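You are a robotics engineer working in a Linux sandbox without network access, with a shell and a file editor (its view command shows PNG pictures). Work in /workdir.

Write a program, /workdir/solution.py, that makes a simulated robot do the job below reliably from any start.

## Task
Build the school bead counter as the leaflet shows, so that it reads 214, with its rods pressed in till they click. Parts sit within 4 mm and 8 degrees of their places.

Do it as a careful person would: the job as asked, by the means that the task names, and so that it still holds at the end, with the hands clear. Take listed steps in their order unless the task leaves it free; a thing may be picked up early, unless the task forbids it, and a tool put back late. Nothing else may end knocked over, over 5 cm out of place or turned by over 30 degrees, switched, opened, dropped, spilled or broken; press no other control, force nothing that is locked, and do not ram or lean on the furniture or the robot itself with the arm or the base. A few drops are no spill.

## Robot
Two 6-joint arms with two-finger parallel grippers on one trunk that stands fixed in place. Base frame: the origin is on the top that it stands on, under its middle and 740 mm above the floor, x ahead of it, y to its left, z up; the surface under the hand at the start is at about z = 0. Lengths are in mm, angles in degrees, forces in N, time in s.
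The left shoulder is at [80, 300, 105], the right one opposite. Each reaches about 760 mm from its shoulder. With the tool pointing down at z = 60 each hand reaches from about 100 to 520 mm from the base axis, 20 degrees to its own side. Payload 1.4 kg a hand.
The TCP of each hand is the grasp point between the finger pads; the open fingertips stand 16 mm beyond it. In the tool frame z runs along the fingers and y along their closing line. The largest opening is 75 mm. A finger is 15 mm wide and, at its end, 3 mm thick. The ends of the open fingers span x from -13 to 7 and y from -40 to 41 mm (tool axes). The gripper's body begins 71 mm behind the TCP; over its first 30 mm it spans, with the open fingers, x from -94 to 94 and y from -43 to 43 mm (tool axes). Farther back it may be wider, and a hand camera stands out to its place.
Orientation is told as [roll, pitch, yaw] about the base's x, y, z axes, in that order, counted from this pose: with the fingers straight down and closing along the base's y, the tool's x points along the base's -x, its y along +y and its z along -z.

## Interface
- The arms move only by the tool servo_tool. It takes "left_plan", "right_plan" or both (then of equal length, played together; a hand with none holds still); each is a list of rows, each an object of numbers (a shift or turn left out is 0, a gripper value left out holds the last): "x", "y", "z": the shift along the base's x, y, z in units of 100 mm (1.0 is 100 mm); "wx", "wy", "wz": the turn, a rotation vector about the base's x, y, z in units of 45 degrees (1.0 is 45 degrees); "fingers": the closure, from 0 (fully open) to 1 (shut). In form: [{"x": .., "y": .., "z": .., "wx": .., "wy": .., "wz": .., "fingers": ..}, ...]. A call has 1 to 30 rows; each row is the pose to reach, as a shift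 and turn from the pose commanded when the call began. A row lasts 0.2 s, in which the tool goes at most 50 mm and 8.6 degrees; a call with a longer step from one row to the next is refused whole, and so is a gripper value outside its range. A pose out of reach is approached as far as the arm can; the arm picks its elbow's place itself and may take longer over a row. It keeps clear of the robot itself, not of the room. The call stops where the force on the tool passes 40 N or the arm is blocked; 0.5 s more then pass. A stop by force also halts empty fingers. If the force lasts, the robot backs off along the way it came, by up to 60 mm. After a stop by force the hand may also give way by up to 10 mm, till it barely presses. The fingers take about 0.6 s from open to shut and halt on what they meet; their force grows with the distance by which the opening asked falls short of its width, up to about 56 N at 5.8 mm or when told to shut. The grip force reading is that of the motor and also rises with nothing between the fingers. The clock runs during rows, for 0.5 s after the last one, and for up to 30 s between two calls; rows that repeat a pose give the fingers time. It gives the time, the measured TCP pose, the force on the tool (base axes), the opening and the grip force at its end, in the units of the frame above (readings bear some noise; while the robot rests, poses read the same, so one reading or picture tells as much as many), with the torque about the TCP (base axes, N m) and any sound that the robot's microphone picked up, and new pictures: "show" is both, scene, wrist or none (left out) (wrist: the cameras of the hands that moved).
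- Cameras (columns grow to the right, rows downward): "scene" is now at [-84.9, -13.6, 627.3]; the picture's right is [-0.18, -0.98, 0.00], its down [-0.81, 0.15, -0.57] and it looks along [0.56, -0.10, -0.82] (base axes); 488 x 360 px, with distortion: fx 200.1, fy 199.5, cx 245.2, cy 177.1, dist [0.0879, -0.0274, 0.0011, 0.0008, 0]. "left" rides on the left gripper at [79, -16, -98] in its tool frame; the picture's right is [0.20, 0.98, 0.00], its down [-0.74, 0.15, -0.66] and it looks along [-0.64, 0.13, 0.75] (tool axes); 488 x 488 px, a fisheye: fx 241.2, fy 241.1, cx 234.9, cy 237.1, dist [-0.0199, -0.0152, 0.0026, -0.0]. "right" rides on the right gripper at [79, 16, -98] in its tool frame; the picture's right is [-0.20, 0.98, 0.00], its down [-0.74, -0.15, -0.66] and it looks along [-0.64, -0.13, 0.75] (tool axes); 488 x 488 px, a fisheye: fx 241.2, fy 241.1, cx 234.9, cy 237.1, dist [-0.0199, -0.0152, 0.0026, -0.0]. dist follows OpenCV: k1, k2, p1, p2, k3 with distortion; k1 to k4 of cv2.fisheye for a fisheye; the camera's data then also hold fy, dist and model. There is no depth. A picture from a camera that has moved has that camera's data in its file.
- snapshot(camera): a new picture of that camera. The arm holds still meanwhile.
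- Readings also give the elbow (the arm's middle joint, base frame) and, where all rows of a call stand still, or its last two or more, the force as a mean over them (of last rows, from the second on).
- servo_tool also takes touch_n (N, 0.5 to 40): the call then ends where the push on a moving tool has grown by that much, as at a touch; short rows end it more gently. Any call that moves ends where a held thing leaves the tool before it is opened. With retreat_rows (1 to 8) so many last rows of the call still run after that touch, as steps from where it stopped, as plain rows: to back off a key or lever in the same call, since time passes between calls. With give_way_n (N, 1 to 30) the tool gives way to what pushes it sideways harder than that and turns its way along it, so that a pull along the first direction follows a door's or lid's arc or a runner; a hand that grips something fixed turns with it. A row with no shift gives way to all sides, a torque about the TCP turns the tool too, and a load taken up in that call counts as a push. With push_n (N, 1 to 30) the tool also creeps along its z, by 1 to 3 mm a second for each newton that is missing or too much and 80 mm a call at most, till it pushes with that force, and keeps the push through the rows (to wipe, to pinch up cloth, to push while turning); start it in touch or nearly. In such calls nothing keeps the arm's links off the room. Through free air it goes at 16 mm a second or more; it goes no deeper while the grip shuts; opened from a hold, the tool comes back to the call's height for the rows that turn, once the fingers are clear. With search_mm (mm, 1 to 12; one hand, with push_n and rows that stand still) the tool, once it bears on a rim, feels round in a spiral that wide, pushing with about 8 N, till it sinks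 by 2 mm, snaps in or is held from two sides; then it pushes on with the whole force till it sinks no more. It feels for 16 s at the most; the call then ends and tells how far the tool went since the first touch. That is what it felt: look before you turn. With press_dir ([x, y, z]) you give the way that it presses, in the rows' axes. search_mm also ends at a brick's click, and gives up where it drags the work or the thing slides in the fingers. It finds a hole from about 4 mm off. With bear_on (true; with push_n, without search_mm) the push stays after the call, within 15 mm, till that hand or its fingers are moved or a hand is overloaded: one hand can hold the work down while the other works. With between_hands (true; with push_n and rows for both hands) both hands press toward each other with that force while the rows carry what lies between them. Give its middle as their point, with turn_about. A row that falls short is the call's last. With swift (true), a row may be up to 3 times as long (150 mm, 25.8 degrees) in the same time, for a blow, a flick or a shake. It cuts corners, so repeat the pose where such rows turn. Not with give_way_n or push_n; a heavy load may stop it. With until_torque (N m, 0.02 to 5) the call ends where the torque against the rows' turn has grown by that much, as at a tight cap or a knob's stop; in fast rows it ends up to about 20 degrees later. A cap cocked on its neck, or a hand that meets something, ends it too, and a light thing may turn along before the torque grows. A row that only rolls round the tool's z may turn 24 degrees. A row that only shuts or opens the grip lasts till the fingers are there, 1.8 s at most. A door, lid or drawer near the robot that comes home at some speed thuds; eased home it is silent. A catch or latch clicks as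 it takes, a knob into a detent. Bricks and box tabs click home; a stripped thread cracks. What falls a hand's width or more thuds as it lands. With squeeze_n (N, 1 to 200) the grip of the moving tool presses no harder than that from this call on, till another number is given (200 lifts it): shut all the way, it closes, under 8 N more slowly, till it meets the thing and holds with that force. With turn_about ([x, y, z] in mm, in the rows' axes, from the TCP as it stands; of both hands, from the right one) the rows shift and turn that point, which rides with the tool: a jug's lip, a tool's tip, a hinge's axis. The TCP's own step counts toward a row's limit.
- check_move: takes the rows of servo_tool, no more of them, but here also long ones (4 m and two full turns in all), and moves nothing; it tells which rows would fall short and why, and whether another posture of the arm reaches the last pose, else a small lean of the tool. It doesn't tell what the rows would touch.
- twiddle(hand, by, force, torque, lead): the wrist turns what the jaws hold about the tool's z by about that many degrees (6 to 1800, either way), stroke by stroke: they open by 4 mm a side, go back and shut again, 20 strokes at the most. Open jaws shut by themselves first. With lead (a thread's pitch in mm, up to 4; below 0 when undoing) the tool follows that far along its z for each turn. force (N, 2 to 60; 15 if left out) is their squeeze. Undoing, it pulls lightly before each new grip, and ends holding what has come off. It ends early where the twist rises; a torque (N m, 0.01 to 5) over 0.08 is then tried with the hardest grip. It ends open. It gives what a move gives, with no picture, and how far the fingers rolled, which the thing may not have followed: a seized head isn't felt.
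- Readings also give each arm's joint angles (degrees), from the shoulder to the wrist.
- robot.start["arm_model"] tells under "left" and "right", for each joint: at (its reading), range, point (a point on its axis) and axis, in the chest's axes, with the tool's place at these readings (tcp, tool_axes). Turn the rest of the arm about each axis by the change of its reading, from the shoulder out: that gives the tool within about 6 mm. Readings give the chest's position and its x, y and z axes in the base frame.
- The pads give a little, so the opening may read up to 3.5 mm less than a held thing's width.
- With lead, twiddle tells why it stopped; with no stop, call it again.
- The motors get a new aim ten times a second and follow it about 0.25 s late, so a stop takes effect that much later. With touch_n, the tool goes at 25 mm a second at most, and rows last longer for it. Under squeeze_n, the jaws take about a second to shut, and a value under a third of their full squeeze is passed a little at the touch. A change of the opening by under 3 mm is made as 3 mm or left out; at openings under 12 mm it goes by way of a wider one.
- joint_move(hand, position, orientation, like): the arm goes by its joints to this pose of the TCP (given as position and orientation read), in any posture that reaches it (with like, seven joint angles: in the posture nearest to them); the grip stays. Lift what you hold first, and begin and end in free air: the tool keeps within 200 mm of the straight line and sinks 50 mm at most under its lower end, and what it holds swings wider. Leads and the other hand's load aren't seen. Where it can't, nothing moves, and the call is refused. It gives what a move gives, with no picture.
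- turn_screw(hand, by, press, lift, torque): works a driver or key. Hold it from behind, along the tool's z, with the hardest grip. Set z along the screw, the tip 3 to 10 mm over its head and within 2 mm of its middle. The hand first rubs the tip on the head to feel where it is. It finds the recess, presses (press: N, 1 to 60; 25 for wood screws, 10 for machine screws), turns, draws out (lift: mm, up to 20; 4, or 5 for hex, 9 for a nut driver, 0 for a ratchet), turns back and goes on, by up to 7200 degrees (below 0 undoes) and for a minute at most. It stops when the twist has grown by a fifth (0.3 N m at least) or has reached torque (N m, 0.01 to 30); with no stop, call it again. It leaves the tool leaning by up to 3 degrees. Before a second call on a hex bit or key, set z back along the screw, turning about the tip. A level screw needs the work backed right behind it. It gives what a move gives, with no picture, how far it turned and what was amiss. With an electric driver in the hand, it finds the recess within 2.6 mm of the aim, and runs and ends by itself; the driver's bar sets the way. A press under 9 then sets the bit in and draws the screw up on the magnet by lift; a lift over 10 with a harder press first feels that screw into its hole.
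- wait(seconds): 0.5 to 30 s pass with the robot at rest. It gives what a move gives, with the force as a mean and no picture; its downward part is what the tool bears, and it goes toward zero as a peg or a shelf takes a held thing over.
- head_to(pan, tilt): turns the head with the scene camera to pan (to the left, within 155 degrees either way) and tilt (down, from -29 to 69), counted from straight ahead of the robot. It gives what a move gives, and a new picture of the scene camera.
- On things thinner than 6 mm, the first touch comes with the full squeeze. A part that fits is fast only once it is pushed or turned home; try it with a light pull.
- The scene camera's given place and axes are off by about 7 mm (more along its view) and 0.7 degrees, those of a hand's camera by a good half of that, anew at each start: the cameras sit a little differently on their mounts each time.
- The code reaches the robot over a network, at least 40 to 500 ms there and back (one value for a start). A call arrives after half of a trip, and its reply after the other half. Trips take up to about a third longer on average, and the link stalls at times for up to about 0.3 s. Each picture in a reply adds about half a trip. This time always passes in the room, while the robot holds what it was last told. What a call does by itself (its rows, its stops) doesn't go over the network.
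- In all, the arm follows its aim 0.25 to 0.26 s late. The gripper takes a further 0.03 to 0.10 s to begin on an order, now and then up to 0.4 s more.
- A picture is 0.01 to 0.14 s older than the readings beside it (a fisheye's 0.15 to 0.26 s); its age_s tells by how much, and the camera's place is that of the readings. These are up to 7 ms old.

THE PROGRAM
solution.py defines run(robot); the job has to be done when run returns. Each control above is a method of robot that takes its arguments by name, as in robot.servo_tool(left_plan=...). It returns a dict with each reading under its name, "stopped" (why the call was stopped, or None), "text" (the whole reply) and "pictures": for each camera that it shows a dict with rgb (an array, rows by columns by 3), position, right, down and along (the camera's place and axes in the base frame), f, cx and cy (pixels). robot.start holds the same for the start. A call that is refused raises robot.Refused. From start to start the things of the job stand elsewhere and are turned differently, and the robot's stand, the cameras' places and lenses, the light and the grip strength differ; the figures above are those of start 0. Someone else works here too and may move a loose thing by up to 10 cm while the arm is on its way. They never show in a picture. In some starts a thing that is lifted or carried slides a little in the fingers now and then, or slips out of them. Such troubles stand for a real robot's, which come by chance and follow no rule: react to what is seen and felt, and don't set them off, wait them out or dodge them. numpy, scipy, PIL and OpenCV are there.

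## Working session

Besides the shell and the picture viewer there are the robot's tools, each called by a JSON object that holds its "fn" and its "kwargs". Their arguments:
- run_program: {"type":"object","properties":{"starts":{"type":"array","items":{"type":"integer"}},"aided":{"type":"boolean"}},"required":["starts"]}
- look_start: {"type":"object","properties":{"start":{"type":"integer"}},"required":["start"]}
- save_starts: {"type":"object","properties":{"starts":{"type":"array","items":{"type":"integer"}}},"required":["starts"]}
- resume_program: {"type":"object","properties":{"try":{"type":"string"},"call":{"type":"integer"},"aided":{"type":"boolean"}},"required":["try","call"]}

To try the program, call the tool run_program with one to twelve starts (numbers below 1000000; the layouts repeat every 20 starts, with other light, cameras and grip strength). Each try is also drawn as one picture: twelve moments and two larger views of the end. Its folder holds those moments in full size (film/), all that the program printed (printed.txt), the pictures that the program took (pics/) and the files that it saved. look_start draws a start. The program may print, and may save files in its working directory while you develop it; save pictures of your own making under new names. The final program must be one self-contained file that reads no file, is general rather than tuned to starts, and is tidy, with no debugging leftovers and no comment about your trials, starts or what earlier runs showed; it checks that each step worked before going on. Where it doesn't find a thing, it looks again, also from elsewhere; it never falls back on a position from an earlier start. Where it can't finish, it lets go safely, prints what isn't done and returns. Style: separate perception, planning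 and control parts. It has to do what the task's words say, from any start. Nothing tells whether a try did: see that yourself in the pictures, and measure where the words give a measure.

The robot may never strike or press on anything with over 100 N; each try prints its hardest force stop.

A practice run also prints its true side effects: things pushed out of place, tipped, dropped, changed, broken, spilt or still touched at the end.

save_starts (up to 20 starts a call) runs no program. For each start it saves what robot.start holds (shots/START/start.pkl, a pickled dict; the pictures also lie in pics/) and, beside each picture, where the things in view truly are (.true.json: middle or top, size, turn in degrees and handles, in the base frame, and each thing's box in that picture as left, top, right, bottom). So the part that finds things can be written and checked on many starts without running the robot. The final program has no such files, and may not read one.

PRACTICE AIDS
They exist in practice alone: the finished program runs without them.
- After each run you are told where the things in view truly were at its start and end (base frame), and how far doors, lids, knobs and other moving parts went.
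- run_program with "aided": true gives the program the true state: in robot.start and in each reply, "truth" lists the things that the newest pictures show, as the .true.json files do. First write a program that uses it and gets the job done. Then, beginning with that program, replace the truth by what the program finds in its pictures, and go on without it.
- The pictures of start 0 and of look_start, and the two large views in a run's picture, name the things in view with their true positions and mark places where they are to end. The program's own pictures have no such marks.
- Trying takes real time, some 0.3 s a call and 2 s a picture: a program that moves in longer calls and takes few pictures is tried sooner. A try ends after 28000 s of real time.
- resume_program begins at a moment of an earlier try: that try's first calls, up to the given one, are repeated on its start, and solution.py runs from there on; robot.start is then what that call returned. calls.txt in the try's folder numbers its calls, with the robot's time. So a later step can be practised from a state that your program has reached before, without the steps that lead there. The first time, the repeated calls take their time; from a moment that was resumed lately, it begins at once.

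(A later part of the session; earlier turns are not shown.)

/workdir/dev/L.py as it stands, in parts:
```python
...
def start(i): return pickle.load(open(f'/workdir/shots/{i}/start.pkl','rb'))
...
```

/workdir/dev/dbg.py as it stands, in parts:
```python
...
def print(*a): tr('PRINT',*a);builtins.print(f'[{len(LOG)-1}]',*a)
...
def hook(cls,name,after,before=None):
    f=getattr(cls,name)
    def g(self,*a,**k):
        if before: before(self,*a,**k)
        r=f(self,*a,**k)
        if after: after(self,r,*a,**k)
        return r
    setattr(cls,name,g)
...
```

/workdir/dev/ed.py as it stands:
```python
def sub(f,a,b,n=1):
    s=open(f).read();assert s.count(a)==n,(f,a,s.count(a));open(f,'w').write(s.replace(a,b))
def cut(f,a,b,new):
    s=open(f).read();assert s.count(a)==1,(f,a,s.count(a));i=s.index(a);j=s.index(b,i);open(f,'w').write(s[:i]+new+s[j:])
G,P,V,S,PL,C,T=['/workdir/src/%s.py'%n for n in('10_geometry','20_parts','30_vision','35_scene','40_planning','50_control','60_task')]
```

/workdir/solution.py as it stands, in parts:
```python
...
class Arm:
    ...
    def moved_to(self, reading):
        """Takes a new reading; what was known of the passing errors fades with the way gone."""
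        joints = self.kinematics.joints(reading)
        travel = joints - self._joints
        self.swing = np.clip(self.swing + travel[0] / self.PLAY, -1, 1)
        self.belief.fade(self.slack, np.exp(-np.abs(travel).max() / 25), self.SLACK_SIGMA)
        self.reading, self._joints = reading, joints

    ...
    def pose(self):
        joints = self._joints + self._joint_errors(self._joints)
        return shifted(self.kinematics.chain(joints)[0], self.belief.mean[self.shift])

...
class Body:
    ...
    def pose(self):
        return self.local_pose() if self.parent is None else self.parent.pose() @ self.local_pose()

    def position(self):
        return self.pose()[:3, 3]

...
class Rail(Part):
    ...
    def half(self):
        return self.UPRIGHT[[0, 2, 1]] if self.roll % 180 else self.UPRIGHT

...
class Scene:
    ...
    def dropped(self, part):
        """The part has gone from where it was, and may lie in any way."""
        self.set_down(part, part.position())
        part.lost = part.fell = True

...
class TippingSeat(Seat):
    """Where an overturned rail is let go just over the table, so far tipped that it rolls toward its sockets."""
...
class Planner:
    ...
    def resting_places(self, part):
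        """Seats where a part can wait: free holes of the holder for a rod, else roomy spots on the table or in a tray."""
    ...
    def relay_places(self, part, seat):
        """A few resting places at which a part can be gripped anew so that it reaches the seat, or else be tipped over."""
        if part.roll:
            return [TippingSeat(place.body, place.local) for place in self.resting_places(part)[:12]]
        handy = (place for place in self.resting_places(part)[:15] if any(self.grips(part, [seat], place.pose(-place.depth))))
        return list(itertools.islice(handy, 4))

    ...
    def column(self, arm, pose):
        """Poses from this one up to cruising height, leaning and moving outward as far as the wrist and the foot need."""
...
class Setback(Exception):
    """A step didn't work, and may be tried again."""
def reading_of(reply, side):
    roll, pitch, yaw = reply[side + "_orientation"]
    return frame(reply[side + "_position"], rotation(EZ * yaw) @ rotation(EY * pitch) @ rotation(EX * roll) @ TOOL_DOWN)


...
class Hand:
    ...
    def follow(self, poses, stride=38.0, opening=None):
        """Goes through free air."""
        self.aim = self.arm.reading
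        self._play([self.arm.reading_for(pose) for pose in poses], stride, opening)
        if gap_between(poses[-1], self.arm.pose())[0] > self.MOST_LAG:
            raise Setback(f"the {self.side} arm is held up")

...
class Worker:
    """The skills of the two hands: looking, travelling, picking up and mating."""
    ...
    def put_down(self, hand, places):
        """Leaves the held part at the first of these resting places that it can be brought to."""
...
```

```bash
cd /workdir; cat > dev/fault.py <<'E'

# ---------------- fault injection (practice only) ----------------
FP={};COUNT={}
def slip(hand,why):
    part=hand.arm.load;w=2*part.half[1];rb=hand.robot;FP.pop(type(part))
    print('FAULT',part.name,why,part.position())
    rb.servo_tool(**{hand.side+'_plan':[{'fingers':1-(w+10)/75}]*4})
    rep=rb.servo_tool(**{hand.side+'_plan':[{'fingers':1.0}]})
    hand.arm.moved_to(reading_of(rep,hand.side));hand.arm.opening=rep[hand.side+'_grip_width'];hand.aim=hand.arm.reading
    raise Setback('fault')
def due(hand,phase):
    p=hand.arm.load
    return p is not None and type(p) in FP and FP[type(p)][0]==phase and COUNT.get(type(p),0)>=FP[type(p)][1]
hook(Scene,'grasped',lambda s,r,arm,p:COUNT.update({type(p):COUNT.get(type(p),0)+1}))
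def at_rise(w,hand):
    if due(hand,'lift'):
        col=w.planner.column(hand.arm,hand.arm.pose());hand.follow(col[1:int(RNG.integers(3,len(col)+1))]);slip(hand,'lift')
    if due(hand,'side'):
        p=hand.arm.load;FP.pop(type(p));print('FAULT side')
        w.put_down(hand,[TippingSeat(q.body,q.local) for q in w.planner.resting_places(p)[:20]]);w.scene.dropped(p);raise Setback('fault')
hook(Worker,'rise',None,at_rise)
def at_follow(hand,poses,stride=38.,opening=None):
    if stride==45. and due(hand,'cruise'):
        hand.follow(poses[:max(1,int(len(poses)*RNG.uniform(.2,.8)))]);slip(hand,'cruise')
def at_push(hand,pose,stride,force=0.):
    if stride==4. and not force and due(hand,'over'): slip(hand,'over')
hook(Hand,'follow',None,at_follow);hook(Hand,'push',None,at_push)
def at_mate(w,hand,stance):
    if due(hand,'near'): slip(hand,'near')
hook(Worker,'mate',None,at_mate)
_press=Worker.press
def press(w,hand,stance):
    if due(hand,'weak'): FP.pop(Rod);print('FAULT weak');return
    _press(w,hand,stance)
Worker.press=press
_run2=_run
def _run(robot):
    global RNG
    RNG=np.random.default_rng(int(abs(robot.start['pictures']['scene']['position'][0])*10+abs(robot.start['pictures']['scene']['cx'])*100))
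    FP[Rod]=(RNG.choice(['lift','lift','cruise','over','weak','weak']),RNG.integers(1,4))
    FP[Bead]=(RNG.choice(['lift','cruise','over','near']),RNG.integers(1,8))
    FP[Rail]=(RNG.choice(['lift','cruise','over','side']),1)
    _run2(robot)
E
cat > dev/mk.sh <<'E'
#!/bin/bash
cd /workdir
case "$1" in final) cat src/*.py > solution.py;; "") cat src/*.py dev/dbg.py > solution.py;; *) cat src/*.py dev/dbg.py dev/$1.py > solution.py;; esac
python3 -m py_compile solution.py; wc -l solution.py
E
python3 - <<'E'
import sys;sys.path.insert(0,'dev')
from ed import *
sub(PL,"for place in self.resting_places(part)[:12]]","for place in self.resting_places(part)[:24]]")
E
dev/mk.sh fault; rm -rf /tmp/src_017; cp -r src /tmp/src_017
```

```text
2720 solution.py
```

{"fn": "run_program", "kwargs": {"starts": [40,41,42,44,45,47,48,50,51,52,54,55], "aided": true}}

```text
start 40: the program ran to its end; ended at 542 s after 261 calls; force stops 0; side effects: none; picture: runs/017_start40/film.png
truly, at the start (base frame, mm): bead counter base middle [239.0, -201.0, 15.0], turned -23.0 degrees; red bead middle [119.0, 154.0, 7.0], turned -70.0 degrees; red bead middle [185.0, 2.0, 11.0], turned -90.0 degrees; yellow bead middle [200.0, 182.0, 7.0], turned 8.0 degrees; green bead middle [257.0, 179.0, 7.0], turned -72.0 degrees; green bead middle [176.0, 101.0, 11.0], turned 90.0 degrees; green bead middle [241.0, 26.0, 11.0], turned -90.0 degrees; green bead middle [241.0, -22.0, 11.0], turned -90.0 degrees; blue top rail middle [188.0, -428.0, 13.0], turned -88.0 degrees; wooden counter rod middle [258.0, -370.0, 81.0], turned -88.0 degrees; wooden counter rod middle [260.0, -425.0, 81.0], turned -88.0 degrees; wooden counter rod middle [262.0, -480.0, 81.0],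 turned -88.0 degrees; blue shorts middle [282.0, -709.0, 32.0], its own corners (two of the hem, then the upper outer ends) [[246.0, -748.0, 1.0], [362.0, -722.0, 1.0], [316.0, -674.0, 4.0], [284.0, -651.0, 1.0]], the middle of its top edge [311.0, -605.0, 20.0], 23% lying open; teal t-shirt middle [277.0, 320.0, 36.0], its own corners (two of the hem, then the upper outer ends) [[277.0, 239.0, 2.0], [266.0, 313.0, 1.0], [371.0, 368.0, 1.0], [194.0, 265.0, 1.0]], the middle of its top edge [291.0, 403.0, 5.0], 19% lying open; white rod tray middle [220.0, -427.0, 15.0], turned -88.0 degrees; sealed plug carton middle [578.0, 425.0, 45.0], turned -84.0 degrees
truly, at the end (base frame, mm): bead counter base middle [239.0, -201.0, 15.0], turned -23.0 degrees; red bead middle [119.0, 154.0, 7.0], turned -70.0 degrees; red bead middle [185.0, 2.0, 11.0], turned -90.0 degrees; yellow bead middle [200.0, 182.0, 7.0], turned 8.0 degrees; green bead middle [257.0, 179.0, 7.0], turned -72.0 degrees; green bead middle [176.0, 101.0, 11.0], turned 90.0 degrees; green bead middle [241.0, 26.0, 11.0], turned -90.0 degrees; green bead middle [241.0, -22.0, 11.0], turned -90.0 degrees; blue top rail middle [189.0, -428.0, 13.0], turned -88.0 degrees; wooden counter rod middle [327.0, -266.0, 33.0], turned -138.0 degrees; wooden counter rod middle [260.0, -425.0, 81.0], turned -88.0 degrees; wooden counter rod middle [262.0, -480.0, 81.0], turned -88.0 degrees; white rod tray middle [220.0, -426.0, 15.0], turned -88.0 degrees; teal t-shirt middle [277.0, 320.0, 36.0], its own corners (two of the hem, then the upper outer ends) [[277.0, 239.0, 2.0], [266.0, 313.0, 1.0], [371.0, 368.0, 1.0], [194.0, 265.0, 1.0]], the middle of its top edge [291.0, 403.0, 5.0], 19% lying open; blue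 shorts middle [282.0, -709.0, 32.0], its own corners (two of the hem, then the upper outer ends) [[246.0, -748.0, 1.0], [362.0, -722.0, 1.0], [316.0, -674.0, 4.0], [284.0, -651.0, 1.0]], the middle of its top edge [311.0, -605.0, 20.0], 23% lying open; sealed plug carton middle [578.0, 425.0, 45.0], turned -84.0 degrees
[26] FAULT rod cruise [ 240.4 -239.5  161.1]
[28] pressing in a rod: fault
[64] pressing in a rod: the rod isn't to be found
[88] pressing in a rod: the fingers have missed the rod
[123] pressing in a rod: the rod isn't to be found
[159] pressing in a rod: the rod isn't to be found
[195] pressing in a rod: the rod isn't to be found
[218] pressing in a rod: the rod isn't to be found
[258] pressing in a rod: the fingers have missed the rod
[258] Not done: pressing in a rod, and the steps after it.
calls 262 pics 97 cpu 98

start 41: the program ran to its end; ended at 889 s after 494 calls; force stops 0; side effects: none; picture: runs/017_start41/film.png
truly, at the start (base frame, mm): bead counter base middle [291.0, -162.0, 15.0], turned -124.0 degrees; red bead middle [307.0, 227.0, 7.0], turned -118.0 degrees; red bead middle [311.0, 72.0, 11.0], turned 0.0 degrees; yellow bead middle [263.0, 72.0, 11.0], turned 0.0 degrees; green bead middle [183.0, 232.0, 7.0], turned -27.0 degrees; green bead middle [239.0, 128.0, 11.0], turned 0.0 degrees; green bead middle [287.0, 128.0, 11.0], turned 0.0 degrees; green bead middle [335.0, 128.0, 11.0], turned 0.0 degrees; blue top rail middle [241.0, -390.0, 13.0], turned -90.0 degrees; wooden counter rod middle [313.0, -335.0, 81.0], turned -90.0 degrees; wooden counter rod middle [313.0, -390.0, 81.0], turned -90.0 degrees; wooden counter rod middle [313.0, -445.0, 81.0], turned -90.0 degrees; teal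 t-shirt middle [327.0, 369.0, 37.0], its own corners (two of the hem, then the upper outer ends) [[327.0, 289.0, 2.0], [316.0, 363.0, 1.0], [421.0, 418.0, 1.0], [244.0, 315.0, 1.0]], the middle of its top edge [341.0, 453.0, 5.0], 19% lying open; white rod tray middle [273.0, -390.0, 15.0], turned -90.0 degrees; white bead tray middle [263.0, 100.0, 7.0], turned 0.0 degrees; bead counter leaflet middle [562.0, -51.0, 133.0], turned -80.0 degrees
truly, at the end (base frame, mm): bead counter base middle [291.0, -162.0, 15.0], turned -124.0 degrees; red bead middle [324.0, -112.0, 50.0], turned -166.0 degrees; red bead middle [324.0, -112.0, 37.0], turned -34.0 degrees; yellow bead middle [291.0, -162.0, 37.0], turned -34.0 degrees; green bead middle [258.0, -212.0, 76.0], turned -40.0 degrees; green bead middle [258.0, -212.0, 37.0], turned -19.0 degrees; green bead middle [258.0, -211.0, 50.0], turned -34.0 degrees; green bead middle [258.0, -212.0, 63.0], turned -4.0 degrees; blue top rail middle [291.0, -163.0, 159.0], turned 56.0 degrees; wooden counter rod middle [324.0, -112.0, 85.0], turned -49.0 degrees; wooden counter rod middle [291.0, -162.0, 85.0], turned -49.0 degrees; wooden counter rod middle [257.0, -212.0, 85.0], turned -33.0 degrees; teal t-shirt middle [327.0, 369.0, 37.0], its own corners (two of the hem, then the upper outer ends) [[327.0, 289.0, 2.0], [316.0, 363.0, 1.0], [421.0, 418.0, 1.0], [244.0, 315.0, 1.0]], the middle of its top edge [341.0, 453.0, 5.0], 19% lying open; white rod tray middle [273.0, -389.0, 15.0], turned -90.0 degrees; blue shorts middle [332.0, -659.0, 32.0], its own corners (two of the hem, then the upper outer ends) [[296.0, -698.0, 1.0], [412.0, -672.0, 1.0], [366.0, -624.0, 4.0], [334.0, -601.0, 1.0]], the middle of its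 top edge [361.0, -555.0, 20.0], 23% lying open; sealed plug carton middle [628.0, 475.0, 45.0], turned -84.0 degrees
[39] FAULT weak
[42] pressing in a rod: the rod hasn't clicked
[207] FAULT green bead near [ 256.8 -206.3  191.4]
[209] threading a green bead: fault
[223] threading a green bead: the green bead isn't where it was
[255] threading a green bead: the green bead isn't where it was
[368] threading a green bead: the green bead has fallen off
[389] threading a green bead: the green bead isn't where it was
[448] threading a green bead: the green bead isn't to be found
[470] FAULT side
[470] setting the rail on: there is no way to put the rail down
[492] The bead counter is built and reads 214.
calls 495 pics 141 cpu 148

start 42: the program ran to its end; ended at 853 s after 490 calls; force stops 0; side effects: none; picture: runs/017_start42/film.png
truly, at the start (base frame, mm): bead counter base middle [191.0, -39.0, 15.0], turned 133.0 degrees; red bead middle [228.0, 276.0, 11.0], turned 29.0 degrees; red bead middle [235.0, 152.0, 11.0], turned -90.0 degrees; yellow bead middle [235.0, 200.0, 11.0], turned -90.0 degrees; green bead middle [169.0, 202.0, 7.0], turned -153.0 degrees; green bead middle [290.0, 244.0, 11.0], turned 81.0 degrees; green bead middle [291.0, 176.0, 11.0], turned -90.0 degrees; green bead middle [291.0, 128.0, 11.0], turned -90.0 degrees; blue top rail middle [241.0, -290.0, 13.0], turned -90.0 degrees; wooden counter rod middle [313.0, -235.0, 81.0], turned -90.0 degrees; wooden counter rod middle [313.0, -290.0, 81.0], turned -89.0 degrees; wooden counter rod middle [313.0, -345.0, 81.0], turned -90.0 degrees; white rod tray middle [273.0, -290.0, 15.0], turned -90.0 degrees; white bead tray middle [263.0, 200.0, 7.0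], turned -90.0 degrees; teal t-shirt middle [327.0, 469.0, 37.0], its own corners (two of the hem, then the upper outer ends) [[327.0, 389.0, 2.0], [316.0, 463.0, 1.0], [421.0, 518.0, 1.0], [244.0, 415.0, 1.0]], the middle of its top edge [341.0, 553.0, 5.0], 19% lying open; blue shorts middle [332.0, -559.0, 32.0], its own corners (two of the hem, then the upper outer ends) [[296.0, -598.0, 1.0], [412.0, -572.0, 1.0], [366.0, -524.0, 4.0], [334.0, -501.0, 1.0]], the middle of its top edge [361.0, -455.0, 20.0], 23% lying open
truly, at the end (base frame, mm): bead counter base middle [191.0, -39.0, 15.0], turned 133.0 degrees; red bead middle [231.0, -83.0, 50.0], turned 41.0 degrees; red bead middle [232.0, -83.0, 37.0], turned -77.0 degrees; yellow bead middle [190.0, -40.0, 37.0], turned -62.0 degrees; green bead middle [150.0, 4.0, 50.0], turned 100.0 degrees; green bead middle [150.0, 5.0, 76.0], turned 77.0 degrees; green bead middle [150.0, 5.0, 63.0], turned -28.0 degrees; green bead middle [150.0, 4.0, 37.0], turned -32.0 degrees; blue top rail middle [190.0, -40.0, 159.0], turned 131.0 degrees; wooden counter rod middle [150.0, 5.0, 85.0], turned -32.0 degrees; wooden counter rod middle [190.0, -39.0, 85.0], turned -30.0 degrees; wooden counter rod middle [231.0, -83.0, 85.0], turned -17.0 degrees; teal t-shirt middle [327.0, 469.0, 37.0], its own corners (two of the hem, then the upper outer ends) [[327.0, 389.0, 2.0], [316.0, 463.0, 1.0], [421.0, 518.0, 1.0], [244.0, 415.0, 1.0]], the middle of its top edge [341.0, 553.0, 5.0], 19% lying open; blue shorts middle [332.0, -559.0, 32.0], its own corners (two of the hem, then the upper outer ends) [[296.0, -598.0, 1.0], [412.0, -572.0, 1.0], [366.0, -524.0, 4.0], [334.0, -501.0, 1.0]], the middle of its top edge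 [361.0, -455.0, 20.0], 23% lying open; white rod tray middle [273.0, -290.0, 15.0], turned -90.0 degrees; white bead tray middle [263.0, 200.0, 7.0], turned -90.0 degrees
[44] FAULT weak
[47] pressing in a rod: the rod hasn't clicked
[74] pressing in a rod: the rod hasn't clicked
[319] FAULT green bead near [154.9   0.2 195.7]
[321] threading a green bead: fault
[380] threading a green bead: the green bead has fallen off
[414] threading a green bead: the green bead isn't to be found
[436] FAULT rail lift [ 239.5 -291.8  124.3]
[438] setting the rail on: fault
[454] setting the rail on: the rail lies otherwise than planned
[487] The bead counter is built and reads 214.
calls 491 pics 119 cpu 131

start 44: the program ran to its end; ended at 816 s after 420 calls; force stops 0; side effects: none; picture: runs/017_start44/film.png
truly, at the start (base frame, mm): bead counter base middle [279.0, -137.0, 15.0], turned -175.0 degrees; red bead middle [167.0, 138.0, 7.0], turned 0.0 degrees; red bead middle [235.0, 52.0, 11.0], turned -90.0 degrees; yellow bead middle [262.0, 232.0, 7.0], turned 158.0 degrees; green bead middle [251.0, 154.0, 11.0], turned 115.0 degrees; green bead middle [180.0, 212.0, 7.0], turned 2.0 degrees; green bead middle [291.0, 76.0, 11.0], turned -90.0 degrees; green bead middle [291.0, 28.0, 11.0], turned -90.0 degrees; blue top rail middle [241.0, -390.0, 13.0], turned -90.0 degrees; wooden counter rod middle [313.0, -335.0, 81.0], turned -90.0 degrees; wooden counter rod middle [313.0, -390.0, 81.0], turned -90.0 degrees; wooden counter rod middle [313.0, -445.0, 81.0], turned -90.0 degrees; teal t-shirt middle [327.0, 369.0, 37.0], its own corners (two of the hem, then the upper outer ends) [[327.0, 289.0, 2.0], [316.0, 363.0, 1.0], [421.0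, 418.0, 1.0], [244.0, 315.0, 1.0]], the middle of its top edge [341.0, 453.0, 5.0], 19% lying open; white rod tray middle [273.0, -390.0, 15.0], turned -90.0 degrees; white bead tray middle [263.0, 100.0, 7.0], turned -90.0 degrees; bead counter leaflet middle [577.0, -98.0, 133.0], turned -83.0 degrees
truly, at the end (base frame, mm): bead counter base middle [279.0, -137.0, 15.0], turned -175.0 degrees; red bead middle [338.0, -132.0, 50.0], turned -115.0 degrees; red bead middle [339.0, -133.0, 37.0], turned -85.0 degrees; yellow bead middle [279.0, -136.0, 160.0], turned 100.0 degrees; green bead middle [251.0, 154.0, 11.0], turned 115.0 degrees; green bead middle [180.0, 212.0, 7.0], turned 2.0 degrees; green bead middle [299.0, 127.0, 11.0], turned -89.0 degrees; green bead middle [291.0, 28.0, 11.0], turned -90.0 degrees; blue top rail middle [241.0, -390.0, 13.0], turned -90.0 degrees; wooden counter rod middle [338.0, -133.0, 85.0], turned -56.0 degrees; wooden counter rod middle [279.0, -138.0, 85.0], turned -40.0 degrees; wooden counter rod middle [219.0, -142.0, 85.0], turned -35.0 degrees; teal t-shirt middle [327.0, 369.0, 37.0], its own corners (two of the hem, then the upper outer ends) [[327.0, 289.0, 2.0], [316.0, 363.0, 1.0], [421.0, 418.0, 1.0], [244.0, 315.0, 1.0]], the middle of its top edge [341.0, 453.0, 5.0], 19% lying open; white rod tray middle [273.0, -390.0, 15.0], turned -90.0 degrees; blue shorts middle [332.0, -659.0, 32.0], its own corners (two of the hem, then the upper outer ends) [[296.0, -698.0, 1.0], [412.0, -672.0, 1.0], [366.0, -624.0, 4.0], [334.0, -601.0, 1.0]], the middle of its top edge [361.0, -555.0, 20.0], 23% lying open; sealed plug carton middle [628.0, 475.0, 45.0], turned -84.0 degrees
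[90] FAULT rod over [ 219.5 -136.4  108.1]
[92] pressing in a rod: fault
[205] FAULT yellow bead near [ 280.6 -129.2  196.5]
[207] threading a yellow bead: fault
[245] threading a yellow bead: the yellow bead isn't to be found
[262] threading a yellow bead: the yellow bead isn't where it was
[303] threading a yellow bead: the yellow bead isn't to be found
[342] threading a yellow bead: the yellow bead isn't to be found
[353] threading a yellow bead: the yellow bead isn't where it was
[377] threading a yellow bead: the yellow bead isn't where it was
[418] threading a yellow bead: the yellow bead isn't to be found
[418] Not done: threading a yellow bead, and the steps after it.
calls 421 pics 122 cpu 133

start 45: the program ran to its end; ended at 753 s after 309 calls; force stops 0; side effects: none; picture: runs/017_start45/film.png
truly, at the start (base frame, mm): bead counter base middle [287.0, -128.0, 15.0], turned 34.0 degrees; red bead middle [235.0, 148.0, 11.0], turned -90.0 degrees; red bead middle [235.0, 52.0, 11.0], turned -90.0 degrees; yellow bead middle [235.0, 100.0, 11.0], turned -90.0 degrees; green bead middle [308.0, 230.0, 7.0], turned 97.0 degrees; green bead middle [291.0, 124.0, 11.0], turned -90.0 degrees; green bead middle [291.0, 76.0, 11.0], turned -90.0 degrees; green bead middle [291.0, 28.0, 11.0], turned -90.0 degrees; blue top rail middle [247.0, -400.0, 13.0], turned 66.0 degrees; wooden counter rod middle [317.0, -342.0, 81.0], turned -101.0 degrees; wooden counter rod middle [306.0, -396.0, 81.0], turned -101.0 degrees; wooden counter rod middle [296.0, -450.0, 81.0], turned -101.0 degrees; teal t-shirt middle [327.0, 369.0, 37.0], its own corners (two of the hem, then the upper outer ends) [[327.0, 289.0, 2.0], [316.0, 363.0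, 1.0], [421.0, 418.0, 1.0], [244.0, 315.0, 1.0]], the middle of its top edge [341.0, 453.0, 5.0], 19% lying open; white rod tray middle [267.0, -388.0, 15.0], turned -101.0 degrees; bead counter leaflet middle [559.0, -155.0, 133.0], turned -99.0 degrees; white bead tray middle [263.0, 100.0, 7.0], turned -90.0 degrees
truly, at the end (base frame, mm): bead counter base middle [287.0, -128.0, 15.0], turned 34.0 degrees; red bead middle [235.0, 148.0, 11.0], turned -90.0 degrees; red bead middle [235.0, 52.0, 11.0], turned -90.0 degrees; yellow bead middle [235.0, 100.0, 11.0], turned -90.0 degrees; green bead middle [308.0, 230.0, 7.0], turned 97.0 degrees; green bead middle [291.0, 124.0, 11.0], turned -90.0 degrees; green bead middle [291.0, 76.0, 11.0], turned -90.0 degrees; green bead middle [291.0, 28.0, 11.0], turned -90.0 degrees; blue top rail middle [247.0, -400.0, 13.0], turned 66.0 degrees; wooden counter rod middle [332.0, -378.0, 9.0], turned 171.0 degrees; wooden counter rod middle [306.0, -396.0, 81.0], turned -101.0 degrees; wooden counter rod middle [296.0, -450.0, 81.0], turned -101.0 degrees; teal t-shirt middle [327.0, 369.0, 37.0], its own corners (two of the hem, then the upper outer ends) [[327.0, 289.0, 2.0], [316.0, 363.0, 1.0], [421.0, 418.0, 1.0], [244.0, 315.0, 1.0]], the middle of its top edge [341.0, 453.0, 5.0], 19% lying open; white rod tray middle [267.0, -388.0, 15.0], turned -101.0 degrees; blue shorts middle [332.0, -659.0, 32.0], its own corners (two of the hem, then the upper outer ends) [[296.0, -698.0, 1.0], [412.0, -672.0, 1.0], [366.0, -624.0, 4.0], [334.0, -601.0, 1.0]], the middle of its top edge [361.0, -555.0, 20.0], 23% lying open; sealed plug carton middle [628.0, 475.0, 45.0], turned -84.0 degrees
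[36] FAULT rod cruise [ 334.4 -301.8  162.5]
[38] pressing in a rod: fault
[74] pressing in a rod: the rod isn't to be found
[111] pressing in a rod: the rod isn't to be found
[151] pressing in a rod: the rod isn't to be found
[193] pressing in a rod: the rod isn't to be found
[230] pressing in a rod: the rod isn't to be found
[269] pressing in a rod: the rod isn't to be found
[307] pressing in a rod: the rod isn't to be found
[307] Not done: pressing in a rod, and the steps after it.
calls 310 pics 113 cpu 119

start 47: the program ran to its end; ended at 1102 s after 584 calls; force stops 0; side effects: none; picture: runs/017_start47/film.png
truly, at the start (base frame, mm): bead counter base middle [267.0, -155.0, 15.0], turned 138.0 degrees; red bead middle [178.0, 106.0, 7.0], turned 12.0 degrees; red bead middle [235.0, 52.0, 11.0], turned -90.0 degrees; yellow bead middle [235.0, 100.0, 11.0], turned -90.0 degrees; green bead middle [222.0, 228.0, 7.0], turned 172.0 degrees; green bead middle [281.0, 226.0, 7.0], turned 125.0 degrees; green bead middle [291.0, 76.0, 11.0], turned -90.0 degrees; green bead middle [291.0, 28.0, 11.0], turned -90.0 degrees; blue top rail middle [268.0, -383.0, 13.0], turned 89.0 degrees; wooden counter rod middle [309.0, -338.0, 81.0], turned -93.0 degrees; wooden counter rod middle [306.0, -393.0, 81.0], turned -93.0 degrees; wooden counter rod middle [303.0, -448.0, 81.0], turned -93.0 degrees; teal t-shirt middle [327.0, 369.0, 37.0], its own corners (two of the hem, then the upper outer ends) [[327.0, 289.0, 2.0], [316.0, 363.0, 1.0], [421.0, 418.0, 1.0], [244.0, 315.0, 1.0]], the middle of its top edge [341.0, 453.0, 5.0], 19% lying open; bead counter leaflet middle [562.0, -210.0, 133.0], turned -75.0 degrees; white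 rod tray middle [266.0, -391.0, 15.0], turned -93.0 degrees; white bead tray middle [263.0, 100.0, 7.0], turned -90.0 degrees
truly, at the end (base frame, mm): bead counter base middle [267.0, -155.0, 15.0], turned 138.0 degrees; red bead middle [312.0, -196.0, 50.0], turned -150.0 degrees; red bead middle [311.0, -196.0, 37.0], turned -120.0 degrees; yellow bead middle [267.0, -154.0, 37.0], turned -58.0 degrees; green bead middle [224.0, -114.0, 63.0], turned 127.0 degrees; green bead middle [223.0, -112.0, 160.0], turned 78.0 degrees; green bead middle [224.0, -114.0, 50.0], turned -73.0 degrees; green bead middle [223.0, -114.0, 37.0], turned -88.0 degrees; blue top rail middle [268.0, -383.0, 13.0], turned 89.0 degrees; wooden counter rod middle [224.0, -114.0, 85.0], turned -43.0 degrees; wooden counter rod middle [267.0, -154.0, 85.0], turned -13.0 degrees; wooden counter rod middle [311.0, -196.0, 85.0], turned -43.0 degrees; teal t-shirt middle [328.0, 370.0, 32.0], its own corners (two of the hem, then the upper outer ends) [[327.0, 289.0, 2.0], [316.0, 363.0, 1.0], [421.0, 418.0, 1.0], [244.0, 315.0, 1.0]], the middle of its top edge [343.0, 456.0, 4.0], 20% lying open; white rod tray middle [266.0, -391.0, 15.0], turned -93.0 degrees; blue shorts middle [332.0, -659.0, 32.0], its own corners (two of the hem, then the upper outer ends) [[296.0, -698.0, 1.0], [412.0, -672.0, 1.0], [366.0, -624.0, 4.0], [334.0, -601.0, 1.0]], the middle of its top edge [361.0, -555.0, 20.0], 23% lying open; sealed plug carton middle [628.0, 475.0, 45.0], turned -84.0 degrees
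[65] FAULT rod over [ 258.6 -161.2  108.2]
[67] pressing in a rod: fault
[123] threading a red bead: the red bead lies otherwise than planned
[328] FAULT green bead near [ 217.  -121.5  192. ]
[330] threading a green bead: fault
[365] threading a green bead: the green bead isn't to be found
[385] threading a green bead: the green bead isn't where it was
[423] threading a green bead: the green bead isn't to be found
[463] threading a green bead: the green bead isn't to be found
[498] threading a green bead: the green bead isn't where it was
[540] threading a green bead: the green bead isn't to be found
[582] threading a green bead: the green bead isn't to be found
[582] Not done: threading a green bead, and the steps after it.
calls 585 pics 168 cpu 171

start 48: the program ran to its end; ended at 721 s after 452 calls; force stops 0; side effects: none; picture: runs/017_start48/film.png
truly, at the start (base frame, mm): bead counter base middle [212.0, -121.0, 15.0], turned 172.0 degrees; red bead middle [177.0, 184.0, 7.0], turned 75.0 degrees; red bead middle [235.0, 52.0, 11.0], turned -90.0 degrees; yellow bead middle [235.0, 100.0, 11.0], turned -90.0 degrees; green bead middle [170.0, 120.0, 7.0], turned -26.0 degrees; green bead middle [308.0, 161.0, 11.0], turned 83.0 degrees; green bead middle [291.0, 76.0, 11.0], turned -90.0 degrees; green bead middle [291.0, 28.0, 11.0], turned -90.0 degrees; blue top rail middle [241.0, -390.0, 13.0], turned -90.0 degrees; wooden counter rod middle [313.0, -335.0, 81.0], turned -90.0 degrees; wooden counter rod middle [313.0, -390.0, 81.0], turned -90.0 degrees; wooden counter rod middle [313.0, -445.0, 81.0], turned -90.0 degrees; teal t-shirt middle [327.0, 369.0, 37.0], its own corners (two of the hem, then the upper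 outer ends) [[327.0, 289.0, 2.0], [316.0, 363.0, 1.0], [421.0, 418.0, 1.0], [244.0, 315.0, 1.0]], the middle of its top edge [341.0, 453.0, 5.0], 19% lying open; white rod tray middle [273.0, -390.0, 15.0], turned -90.0 degrees; bead counter leaflet middle [571.0, -203.0, 133.0], turned -91.0 degrees; white bead tray middle [263.0, 100.0, 7.0], turned -90.0 degrees
truly, at the end (base frame, mm): bead counter base middle [212.0, -121.0, 15.0], turned 172.0 degrees; red bead middle [271.0, -128.0, 50.0], turned 8.0 degrees; red bead middle [271.0, -128.0, 37.0], turned -98.0 degrees; yellow bead middle [212.0, -121.0, 37.0], turned -68.0 degrees; green bead middle [153.0, -112.0, 63.0], turned -124.0 degrees; green bead middle [153.0, -112.0, 76.0], turned -1.0 degrees; green bead middle [153.0, -113.0, 50.0], turned -46.0 degrees; green bead middle [153.0, -113.0, 37.0], turned -67.0 degrees; blue top rail middle [211.0, -120.0, 159.0], turned -8.0 degrees; wooden counter rod middle [152.0, -112.0, 85.0], turned 7.0 degrees; teal t-shirt middle [327.0, 369.0, 37.0], its own corners (two of the hem, then the upper outer ends) [[327.0, 289.0, 2.0], [316.0, 363.0, 1.0], [421.0, 418.0, 1.0], [244.0, 315.0, 1.0]], the middle of its top edge [341.0, 453.0, 5.0], 19% lying open; white rod tray middle [273.0, -390.0, 15.0], turned -90.0 degrees; blue shorts middle [332.0, -659.0, 32.0], its own corners (two of the hem, then the upper outer ends) [[296.0, -698.0, 1.0], [412.0, -672.0, 1.0], [366.0, -624.0, 4.0], [334.0, -601.0, 1.0]], the middle of its top edge [361.0, -555.0, 20.0], 23% lying open; sealed plug carton middle [628.0, 475.0, 45.0], turned -84.0 degrees; bead counter leaflet middle [571.0, -203.0, 133.0], turned -91.0 degrees; white bead tray middle [263.0, 100.0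, 7.0], turned -90.0 degrees
[23] FAULT rod lift [ 316.4 -334.9  143.6]
[25] pressing in a rod: fault
[271] FAULT green bead lift [175.9 119.5 140.8]
[273] threading a green bead: fault
[349] FAULT rail cruise [ 274.7 -303.5  193. ]
[351] setting the rail on: fault
[449] The bead counter is built and reads 214.
calls 453 pics 99 cpu 129

start 50: the program ran to its end; ended at 331 s after 125 calls; force stops 0; side effects: none; picture: runs/017_start50/film.png
truly, at the start (base frame, mm): bead counter base middle [246.0, -182.0, 15.0], turned -4.0 degrees; red bead middle [131.0, 47.0, 7.0], turned 27.0 degrees; red bead middle [185.0, 2.0, 11.0], turned -90.0 degrees; yellow bead middle [250.0, 180.0, 7.0], turned 30.0 degrees; green bead middle [185.0, 185.0, 7.0], turned 10.0 degrees; green bead middle [241.0, 74.0, 11.0], turned -90.0 degrees; green bead middle [241.0, 26.0, 11.0], turned -90.0 degrees; green bead middle [241.0, -22.0, 11.0], turned -90.0 degrees; blue top rail middle [187.0, -422.0, 13.0], turned -91.0 degrees; wooden counter rod middle [261.0, -369.0, 81.0], turned -91.0 degrees; wooden counter rod middle [259.0, -424.0, 81.0], turned -91.0 degrees; wooden counter rod middle [258.0, -479.0, 81.0], turned -91.0 degrees; teal t-shirt middle [277.0, 320.0, 36.0], its own corners (two of the hem, then the upper outer ends) [[277.0, 239.0, 2.0], [266.0, 313.0, 1.0], [371.0, 368.0, 1.0], [194.0, 265.0, 1.0]], the middle of its top edge [291.0, 403.0, 5.0], 19% lying open; bead counter leaflet middle [518.0, -196.0, 133.0], turned -76.0 degrees; sealed plug carton middle [578.0, 425.0, 45.0], turned -84.0 degrees; white rod tray middle [219.0, -423.0, 15.0], turned -91.0 degrees
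truly, at the end (base frame, mm): bead counter base middle [246.0, -182.0, 15.0], turned -4.0 degrees; red bead middle [131.0, 47.0, 7.0], turned 27.0 degrees; red bead middle [185.0, 2.0, 11.0], turned -90.0 degrees; yellow bead middle [250.0, 180.0, 7.0], turned 30.0 degrees; green bead middle [185.0, 185.0, 7.0], turned 10.0 degrees; green bead middle [241.0, 74.0, 11.0], turned -90.0 degrees; green bead middle [241.0, 26.0, 11.0], turned -90.0 degrees; green bead middle [241.0, -22.0, 11.0], turned -90.0 degrees; blue top rail middle [188.0, -422.0, 13.0], turned -91.0 degrees; wooden counter rod middle [188.0, -292.0, 14.0], turned -29.0 degrees; wooden counter rod middle [186.0, -178.0, 85.0], turned 11.0 degrees; wooden counter rod middle [246.0, -182.0, 85.0], turned -19.0 degrees; white rod tray middle [220.0, -423.0, 15.0], turned -91.0 degrees; teal t-shirt middle [277.0, 320.0, 36.0], its own corners (two of the hem, then the upper outer ends) [[277.0, 239.0, 2.0], [266.0, 313.0, 1.0], [371.0, 368.0, 1.0], [194.0, 265.0, 1.0]], the middle of its top edge [291.0, 403.0, 5.0], 19% lying open; blue shorts middle [282.0, -709.0, 32.0], its own corners (two of the hem, then the upper outer ends) [[246.0, -748.0, 1.0], [362.0, -722.0, 1.0], [316.0, -674.0, 4.0], [284.0, -651.0, 1.0]], the middle of its top edge [311.0, -605.0, 20.0], 23% lying open; sealed plug carton middle [578.0, 425.0, 45.0], turned -84.0 degrees
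[26] FAULT rod cruise [ 232.2 -223.1  163.5]
[28] pressing in a rod: fault
[102] pressing in a rod: there is no way to grip the rod
[105] pressing in a rod: there is no way to grip the rod
[108] pressing in a rod: there is no way to grip the rod
[111] pressing in a rod: there is no way to grip the rod
[114] pressing in a rod: there is no way to grip the rod
[117] pressing in a rod: there is no way to grip the rod
[120] pressing in a rod: there is no way to grip the rod
[123] pressing in a rod: there is no way to grip the rod
[123] Not done: pressing in a rod, and the steps after it.
calls 126 pics 26 cpu 140

start 51: the program ran to its end; ended at 698 s after 415 calls; force stops 0; side effects: none; picture: runs/017_start51/film.png
truly, at the start (base frame, mm): bead counter base middle [247.0, -127.0, 15.0], turned 83.0 degrees; red bead middle [175.0, 140.0, 7.0], turned -85.0 degrees; red bead middle [235.0, 52.0, 11.0], turned -90.0 degrees; yellow bead middle [277.0, 229.0, 7.0], turned 111.0 degrees; green bead middle [291.0, 172.0, 11.0], turned -90.0 degrees; green bead middle [221.0, 231.0, 7.0], turned 107.0 degrees; green bead middle [291.0, 76.0, 11.0], turned -90.0 degrees; green bead middle [291.0, 28.0, 11.0], turned -90.0 degrees; blue top rail middle [268.0, -388.0, 13.0], turned -101.0 degrees; wooden counter rod middle [316.0, -334.0, 81.0], turned -95.0 degrees; wooden counter rod middle [311.0, -388.0, 81.0], turned -95.0 degrees; wooden counter rod middle [307.0, -443.0, 81.0], turned -95.0 degrees; teal t-shirt middle [327.0, 369.0, 37.0], its own corners (two of the hem, then the upper outer ends) [[327.0, 289.0, 2.0], [316.0, 363.0, 1.0], [421.0, 418.0, 1.0], [244.0, 315.0, 1.0]], the middle of its top edge [341.0, 453.0, 5.0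], 19% lying open; white rod tray middle [272.0, -385.0, 15.0], turned -95.0 degrees; bead counter leaflet middle [558.0, -140.0, 133.0], turned -91.0 degrees; white bead tray middle [263.0, 100.0, 7.0], turned -90.0 degrees
truly, at the end (base frame, mm): bead counter base middle [247.0, -127.0, 15.0], turned 83.0 degrees; red bead middle [240.0, -187.0, 50.0], turned -76.0 degrees; red bead middle [240.0, -187.0, 37.0], turned -111.0 degrees; yellow bead middle [247.0, -127.0, 37.0], turned 56.0 degrees; green bead middle [255.0, -68.0, 63.0], turned -62.0 degrees; green bead middle [255.0, -68.0, 76.0], turned 72.0 degrees; green bead middle [254.0, -68.0, 50.0], turned -66.0 degrees; green bead middle [254.0, -67.0, 37.0], turned -76.0 degrees; blue top rail middle [269.0, -388.0, 13.0], turned -101.0 degrees; wooden counter rod middle [255.0, -68.0, 85.0], turned -37.0 degrees; wooden counter rod middle [248.0, -127.0, 85.0], turned -37.0 degrees; wooden counter rod middle [239.0, -187.0, 85.0], turned -37.0 degrees; teal t-shirt middle [327.0, 369.0, 37.0], its own corners (two of the hem, then the upper outer ends) [[327.0, 289.0, 2.0], [316.0, 363.0, 1.0], [421.0, 418.0, 1.0], [244.0, 315.0, 1.0]], the middle of its top edge [341.0, 453.0, 5.0], 19% lying open; white rod tray middle [272.0, -384.0, 15.0], turned -95.0 degrees; blue shorts middle [332.0, -659.0, 32.0], its own corners (two of the hem, then the upper outer ends) [[296.0, -698.0, 1.0], [412.0, -672.0, 1.0], [366.0, -624.0, 4.0], [334.0, -601.0, 1.0]], the middle of its top edge [361.0, -555.0, 20.0], 23% lying open; sealed plug carton middle [628.0, 475.0, 45.0], turned -84.0 degrees
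[129] FAULT weak
[132] pressing in a rod: the rod hasn't clicked
[241] threading a green bead: the green bead lies otherwise than planned
[248] threading a green bead: the green bead lies otherwise than planned
[321] FAULT green bead cruise [294.6  71.3 214.5]
[323] threading a green bead: fault
[392] setting the rail on: the rail lies otherwise than planned
[395] setting the rail on: there is no way to grip the rail
[398] setting the rail on: there is no way to grip the rail
[401] setting the rail on: there is no way to grip the rail
[404] setting the rail on: there is no way to grip the rail
[407] setting the rail on: there is no way to grip the rail
[410] setting the rail on: there is no way to grip the rail
[413] setting the rail on: there is no way to grip the rail
[413] Not done: setting the rail on, and the steps after it.
calls 416 pics 91 cpu 163

start 52: the program ran to its end; ended at 742 s after 417 calls; force stops 0; side effects: none; picture: runs/017_start52/film.png
truly, at the start (base frame, mm): bead counter base middle [190.0, -168.0, 15.0], turned 22.0 degrees; red bead middle [235.0, 148.0, 11.0], turned -90.0 degrees; red bead middle [235.0, 52.0, 11.0], turned -90.0 degrees; yellow bead middle [303.0, 138.0, 11.0], turned 159.0 degrees; green bead middle [301.0, 234.0, 7.0], turned -57.0 degrees; green bead middle [178.0, 122.0, 7.0], turned -177.0 degrees; green bead middle [291.0, 76.0, 11.0], turned -90.0 degrees; green bead middle [291.0, 28.0, 11.0], turned -90.0 degrees; blue top rail middle [264.0, -370.0, 13.0], turned -88.0 degrees; wooden counter rod middle [317.0, -326.0, 81.0], turned -97.0 degrees; wooden counter rod middle [310.0, -380.0, 81.0], turned -97.0 degrees; wooden counter rod middle [303.0, -435.0, 81.0], turned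 -97.0 degrees; teal t-shirt middle [327.0, 369.0, 37.0], its own corners (two of the hem, then the upper outer ends) [[327.0, 289.0, 2.0], [316.0, 363.0, 1.0], [421.0, 418.0, 1.0], [244.0, 315.0, 1.0]], the middle of its top edge [341.0, 453.0, 5.0], 19% lying open; white rod tray middle [271.0, -375.0, 15.0], turned -97.0 degrees; bead counter leaflet middle [578.0, -145.0, 133.0], turned -101.0 degrees; white bead tray middle [263.0, 100.0, 7.0], turned -90.0 degrees
truly, at the end (base frame, mm): bead counter base middle [190.0, -168.0, 15.0], turned 22.0 degrees; red bead middle [135.0, -190.0, 50.0], turned -53.0 degrees; red bead middle [135.0, -191.0, 37.0], turned 125.0 degrees; yellow bead middle [190.0, -168.0, 37.0], turned 93.0 degrees; green bead middle [246.0, -145.0, 76.0], turned 159.0 degrees; green bead middle [246.0, -146.0, 63.0], turned -125.0 degrees; green bead middle [247.0, -146.0, 50.0], turned -83.0 degrees; green bead middle [247.0, -146.0, 37.0], turned -98.0 degrees; blue top rail middle [192.0, -167.0, 159.0], turned 22.0 degrees; wooden counter rod middle [247.0, -145.0, 85.0], turned -53.0 degrees; wooden counter rod middle [191.0, -168.0, 85.0], turned 8.0 degrees; wooden counter rod middle [135.0, -190.0, 85.0], turned -23.0 degrees; teal t-shirt middle [327.0, 369.0, 37.0], its own corners (two of the hem, then the upper outer ends) [[327.0, 289.0, 2.0], [316.0, 363.0, 1.0], [421.0, 418.0, 1.0], [244.0, 315.0, 1.0]], the middle of its top edge [341.0, 453.0, 5.0], 19% lying open; white rod tray middle [271.0, -375.0, 15.0], turned -97.0 degrees; blue shorts middle [332.0, -659.0, 32.0], its own corners (two of the hem, then the upper outer ends) [[296.0, -698.0, 1.0], [412.0, -672.0, 1.0], [366.0, -624.0, 4.0], [334.0, -601.0, 1.0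]], the middle of its top edge [361.0, -555.0, 20.0], 23% lying open; sealed plug carton middle [628.0, 475.0, 45.0], turned -84.0 degrees
[70] FAULT rod over [ 186.5 -166.6  108. ]
[72] pressing in a rod: fault
[131] FAULT red bead cruise [ 168.9 -119.4  219.6]
[133] threading a red bead: fault
[378] FAULT rail lift [ 262.  -367.5  104.5]
[380] setting the rail on: fault
[414] The bead counter is built and reads 214.
calls 418 pics 86 cpu 93

start 54: the program ran to its end; ended at 939 s after 475 calls; force stops 0; side effects: yellow bead on the floor; picture: runs/017_start54/film.png
truly, at the start (base frame, mm): bead counter base middle [282.0, -141.0, 15.0], turned -87.0 degrees; red bead middle [235.0, 148.0, 11.0], turned -90.0 degrees; red bead middle [235.0, 52.0, 11.0], turned -90.0 degrees; yellow bead middle [178.0, 176.0, 7.0], turned 161.0 degrees; green bead middle [291.0, 172.0, 11.0], turned -90.0 degrees; green bead middle [291.0, 124.0, 11.0], turned -90.0 degrees; green bead middle [291.0, 76.0, 11.0], turned -90.0 degrees; green bead middle [291.0, 28.0, 11.0], turned -90.0 degrees; blue top rail middle [244.0, -398.0, 13.0], turned -88.0 degrees; wooden counter rod middle [314.0, -340.0, 81.0], turned -88.0 degrees; wooden counter rod middle [316.0, -395.0, 81.0], turned -88.0 degrees; wooden counter rod middle [318.0, -450.0, 81.0], turned -88.0 degrees; teal t-shirt middle [327.0, 369.0, 37.0], its own corners (two of the hem, then the upper outer ends) [[327.0, 289.0, 2.0], [316.0, 363.0, 1.0], [421.0, 418.0, 1.0], [244.0, 315.0, 1.0]], the middle of its top edge [341.0, 453.0, 5.0], 19% lying open; white rod tray middle [276.0, -397.0, 15.0], turned -88.0 degrees; bead counter leaflet middle [617.0, -149.0, 133.0], turned -88.0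 degrees; white bead tray middle [263.0, 100.0, 7.0], turned -90.0 degrees
truly, at the end (base frame, mm): bead counter base middle [282.0, -141.0, 15.0], turned -87.0 degrees; red bead middle [279.0, -81.0, 50.0], turned -71.0 degrees; red bead middle [279.0, -81.0, 37.0], turned -87.0 degrees; green bead middle [291.0, 172.0, 11.0], turned -90.0 degrees; green bead middle [291.0, 124.0, 11.0], turned -90.0 degrees; green bead middle [291.0, 76.0, 11.0], turned -90.0 degrees; green bead middle [291.0, 28.0, 11.0], turned -90.0 degrees; blue top rail middle [244.0, -398.0, 13.0], turned -88.0 degrees; wooden counter rod middle [278.0, -82.0, 85.0], turned -27.0 degrees; wooden counter rod middle [283.0, -141.0, 85.0], turned -41.0 degrees; wooden counter rod middle [286.0, -201.0, 85.0], turned -12.0 degrees; teal t-shirt middle [327.0, 369.0, 37.0], its own corners (two of the hem, then the upper outer ends) [[327.0, 289.0, 2.0], [316.0, 363.0, 1.0], [421.0, 418.0, 1.0], [244.0, 315.0, 1.0]], the middle of its top edge [341.0, 453.0, 5.0], 19% lying open; white rod tray middle [276.0, -396.0, 15.0], turned -88.0 degrees; blue shorts middle [332.0, -659.0, 32.0], its own corners (two of the hem, then the upper outer ends) [[296.0, -698.0, 1.0], [412.0, -672.0, 1.0], [366.0, -624.0, 4.0], [334.0, -601.0, 1.0]], the middle of its top edge [361.0, -555.0, 20.0], 23% lying open; sealed plug carton middle [628.0, 475.0, 45.0], turned -84.0 degrees; white bead tray middle [263.0, 100.0, 7.0], turned -90.0 degrees
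[105] FAULT rod over [ 276.5 -200.8  108.1]
[107] pressing in a rod: fault
[209] FAULT yellow bead near [ 272.8 -136.9  194.4]
[211] threading a yellow bead: fault
[247] threading a yellow bead: the yellow bead isn't to be found
[284] threading a yellow bead: the yellow bead isn't to be found
[322] threading a yellow bead: the yellow bead isn't to be found
[362] threading a yellow bead: the yellow bead isn't to be found
[396] threading a yellow bead: the yellow bead isn't to be found
[437] threading a yellow bead: the yellow bead isn't to be found
[473] threading a yellow bead: the yellow bead isn't to be found
[473] Not done: threading a yellow bead, and the steps after it.
calls 476 pics 150 cpu 164

start 55: the program ran to its end; ended at 560 s after 362 calls; force stops 0; side effects: none; picture: runs/017_start55/film.png
truly, at the start (base frame, mm): bead counter base middle [240.0, -86.0, 15.0], turned 173.0 degrees; red bead middle [187.0, 226.0, 7.0], turned 143.0 degrees; red bead middle [235.0, 52.0, 11.0], turned -90.0 degrees; yellow bead middle [168.0, 98.0, 7.0], turned 140.0 degrees; green bead middle [259.0, 239.0, 7.0], turned 99.0 degrees; green bead middle [291.0, 124.0, 11.0], turned -90.0 degrees; green bead middle [291.0, 76.0, 11.0], turned -90.0 degrees; green bead middle [291.0, 28.0, 11.0], turned -90.0 degrees; blue top rail middle [237.0, -399.0, 13.0], turned -85.0 degrees; wooden counter rod middle [304.0, -338.0, 81.0], turned -85.0 degrees; wooden counter rod middle [309.0, -393.0, 81.0], turned -85.0 degrees; wooden counter rod middle [314.0, -448.0, 81.0], turned -85.0 degrees; teal t-shirt middle [327.0, 369.0, 37.0], its own corners (two of the hem, then the upper outer ends) [[327.0, 289.0, 2.0], [316.0, 363.0, 1.0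], [421.0, 418.0, 1.0], [244.0, 315.0, 1.0]], the middle of its top edge [341.0, 453.0, 5.0], 19% lying open; bead counter leaflet middle [560.0, -242.0, 133.0], turned -90.0 degrees; white rod tray middle [269.0, -396.0, 15.0], turned -85.0 degrees; white bead tray middle [263.0, 100.0, 7.0], turned -90.0 degrees
truly, at the end (base frame, mm): bead counter base middle [240.0, -86.0, 15.0], turned 173.0 degrees; red bead middle [299.0, -93.0, 50.0], turned 90.0 degrees; red bead middle [300.0, -93.0, 37.0], turned -82.0 degrees; yellow bead middle [240.0, -86.0, 37.0], turned -168.0 degrees; green bead middle [181.0, -79.0, 76.0], turned 62.0 degrees; green bead middle [182.0, -79.0, 63.0], turned -127.0 degrees; green bead middle [181.0, -79.0, 50.0], turned -112.0 degrees; green bead middle [181.0, -79.0, 37.0], turned -112.0 degrees; blue top rail middle [241.0, -87.0, 159.0], turned 172.0 degrees; wooden counter rod middle [181.0, -78.0, 85.0], turned -8.0 degrees; wooden counter rod middle [241.0, -86.0, 85.0], turned -7.0 degrees; wooden counter rod middle [300.0, -93.0, 85.0], turned -22.0 degrees; teal t-shirt middle [327.0, 369.0, 37.0], its own corners (two of the hem, then the upper outer ends) [[327.0, 289.0, 2.0], [316.0, 363.0, 1.0], [421.0, 418.0, 1.0], [244.0, 315.0, 1.0]], the middle of its top edge [341.0, 453.0, 5.0], 19% lying open; white rod tray middle [269.0, -396.0, 15.0], turned -85.0 degrees; blue shorts middle [332.0, -659.0, 32.0], its own corners (two of the hem, then the upper outer ends) [[296.0, -698.0, 1.0], [412.0, -672.0, 1.0], [366.0, -624.0, 4.0], [334.0, -601.0, 1.0]], the middle of its top edge [361.0, -555.0, 20.0], 23% lying open; bead counter leaflet middle [560.0, -242.0, 133.0], turned -90.0 degrees
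[36] FAULT weak
[39] pressing in a rod: the rod hasn't clicked
[303] FAULT green bead over [183.9 -82.1 169.6]
[305] threading a green bead: fault
[323] FAULT rail lift [ 232.4 -402.4   43.8]
[325] setting the rail on: fault
[359] The bead counter is built and reads 214.
calls 363 pics 82 cpu 90
```

```bash
cd /workdir; awk -F'[][ ]' '$2>=378 && $2<=398' runs/017_start51/trace.txt | cut -c1-260; ls runs/017_start51/o3[89]*
```

```text
[379 594s] look G*93 B97/r92/r84/r82/R99/R99/Y93/G99/G94 bt96 | B [ 251.4 -120.1   15. ] e[4.4 6.9 0. ] | G [262.2 -62.1 171.4] e[ 5.2  6.9 -0.6] held [-0.   0.  -0.8  0.   0.3 -0. ]
[382 599s] push 0 rest [-0.2  1.1 -0.7] F [0.3 0.6 0.2] w 33.0
[382 599s] entered [  1.1   0.4 -15.7]
[383 601s] push 0 rest [-0.9  0.2  1. ] F [ 0.3 -1.   1. ] w 33.0
[387 606s] look B97/r87/r84/r93/R99/R99/Y95/G84/G99 bt94 | G [258.5 -61.1  75.6] e[ 3.5  6.9 -0.4] seat [-0.4 -0.7  0.1  0.  -0.   0. ]
[387 606s] == setting the rail on
[388 606s] chosen Grip r [ 198. -570.   22.] L20 d0 m50 80.5 [10.0] rejected 0
[388 606s] PICK rail r [ 198. -570.   22.] L20 d0 m50 o 50
[392 617s] look rt86 RL!35 RL!38 RL54 | RL [ 279.6 -602.1    9. ] e[  10.6 -214.1   -4. ]
[392 617s] PRINT setting the rail on: the rail lies otherwise than planned
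[395 622s] chosen NoneType None None [10.0] rejected 0
[395 622s] chosen NoneType None None [10.0] rejected 0
[395 622s] chosen NoneType None None [10.0] rejected 0
[395 622s] chosen NoneType None None [3.0] rejected 0
[395 622s] chosen NoneType None None [3.0] rejected 0
[395 622s] chosen NoneType None None [3.0] rejected 0
[395 622s] PRINT setting the rail on: there is no way to grip the rail
[398 633s] chosen NoneType None None [10.0] rejected 0
[398 633s] chosen NoneType None None [10.0] rejected 0
[398 633s] chosen NoneType None None [10.0] rejected 0
[398 633s] chosen NoneType None None [3.0] rejected 0
[398 633s] chosen NoneType None None [3.0] rejected 0
[398 633s] chosen NoneType None None [3.0] rejected 0
[398 633s] PRINT setting the rail on: there is no way to grip the rail
runs/017_start51/o387.jpg
runs/017_start51/o392.jpg
```

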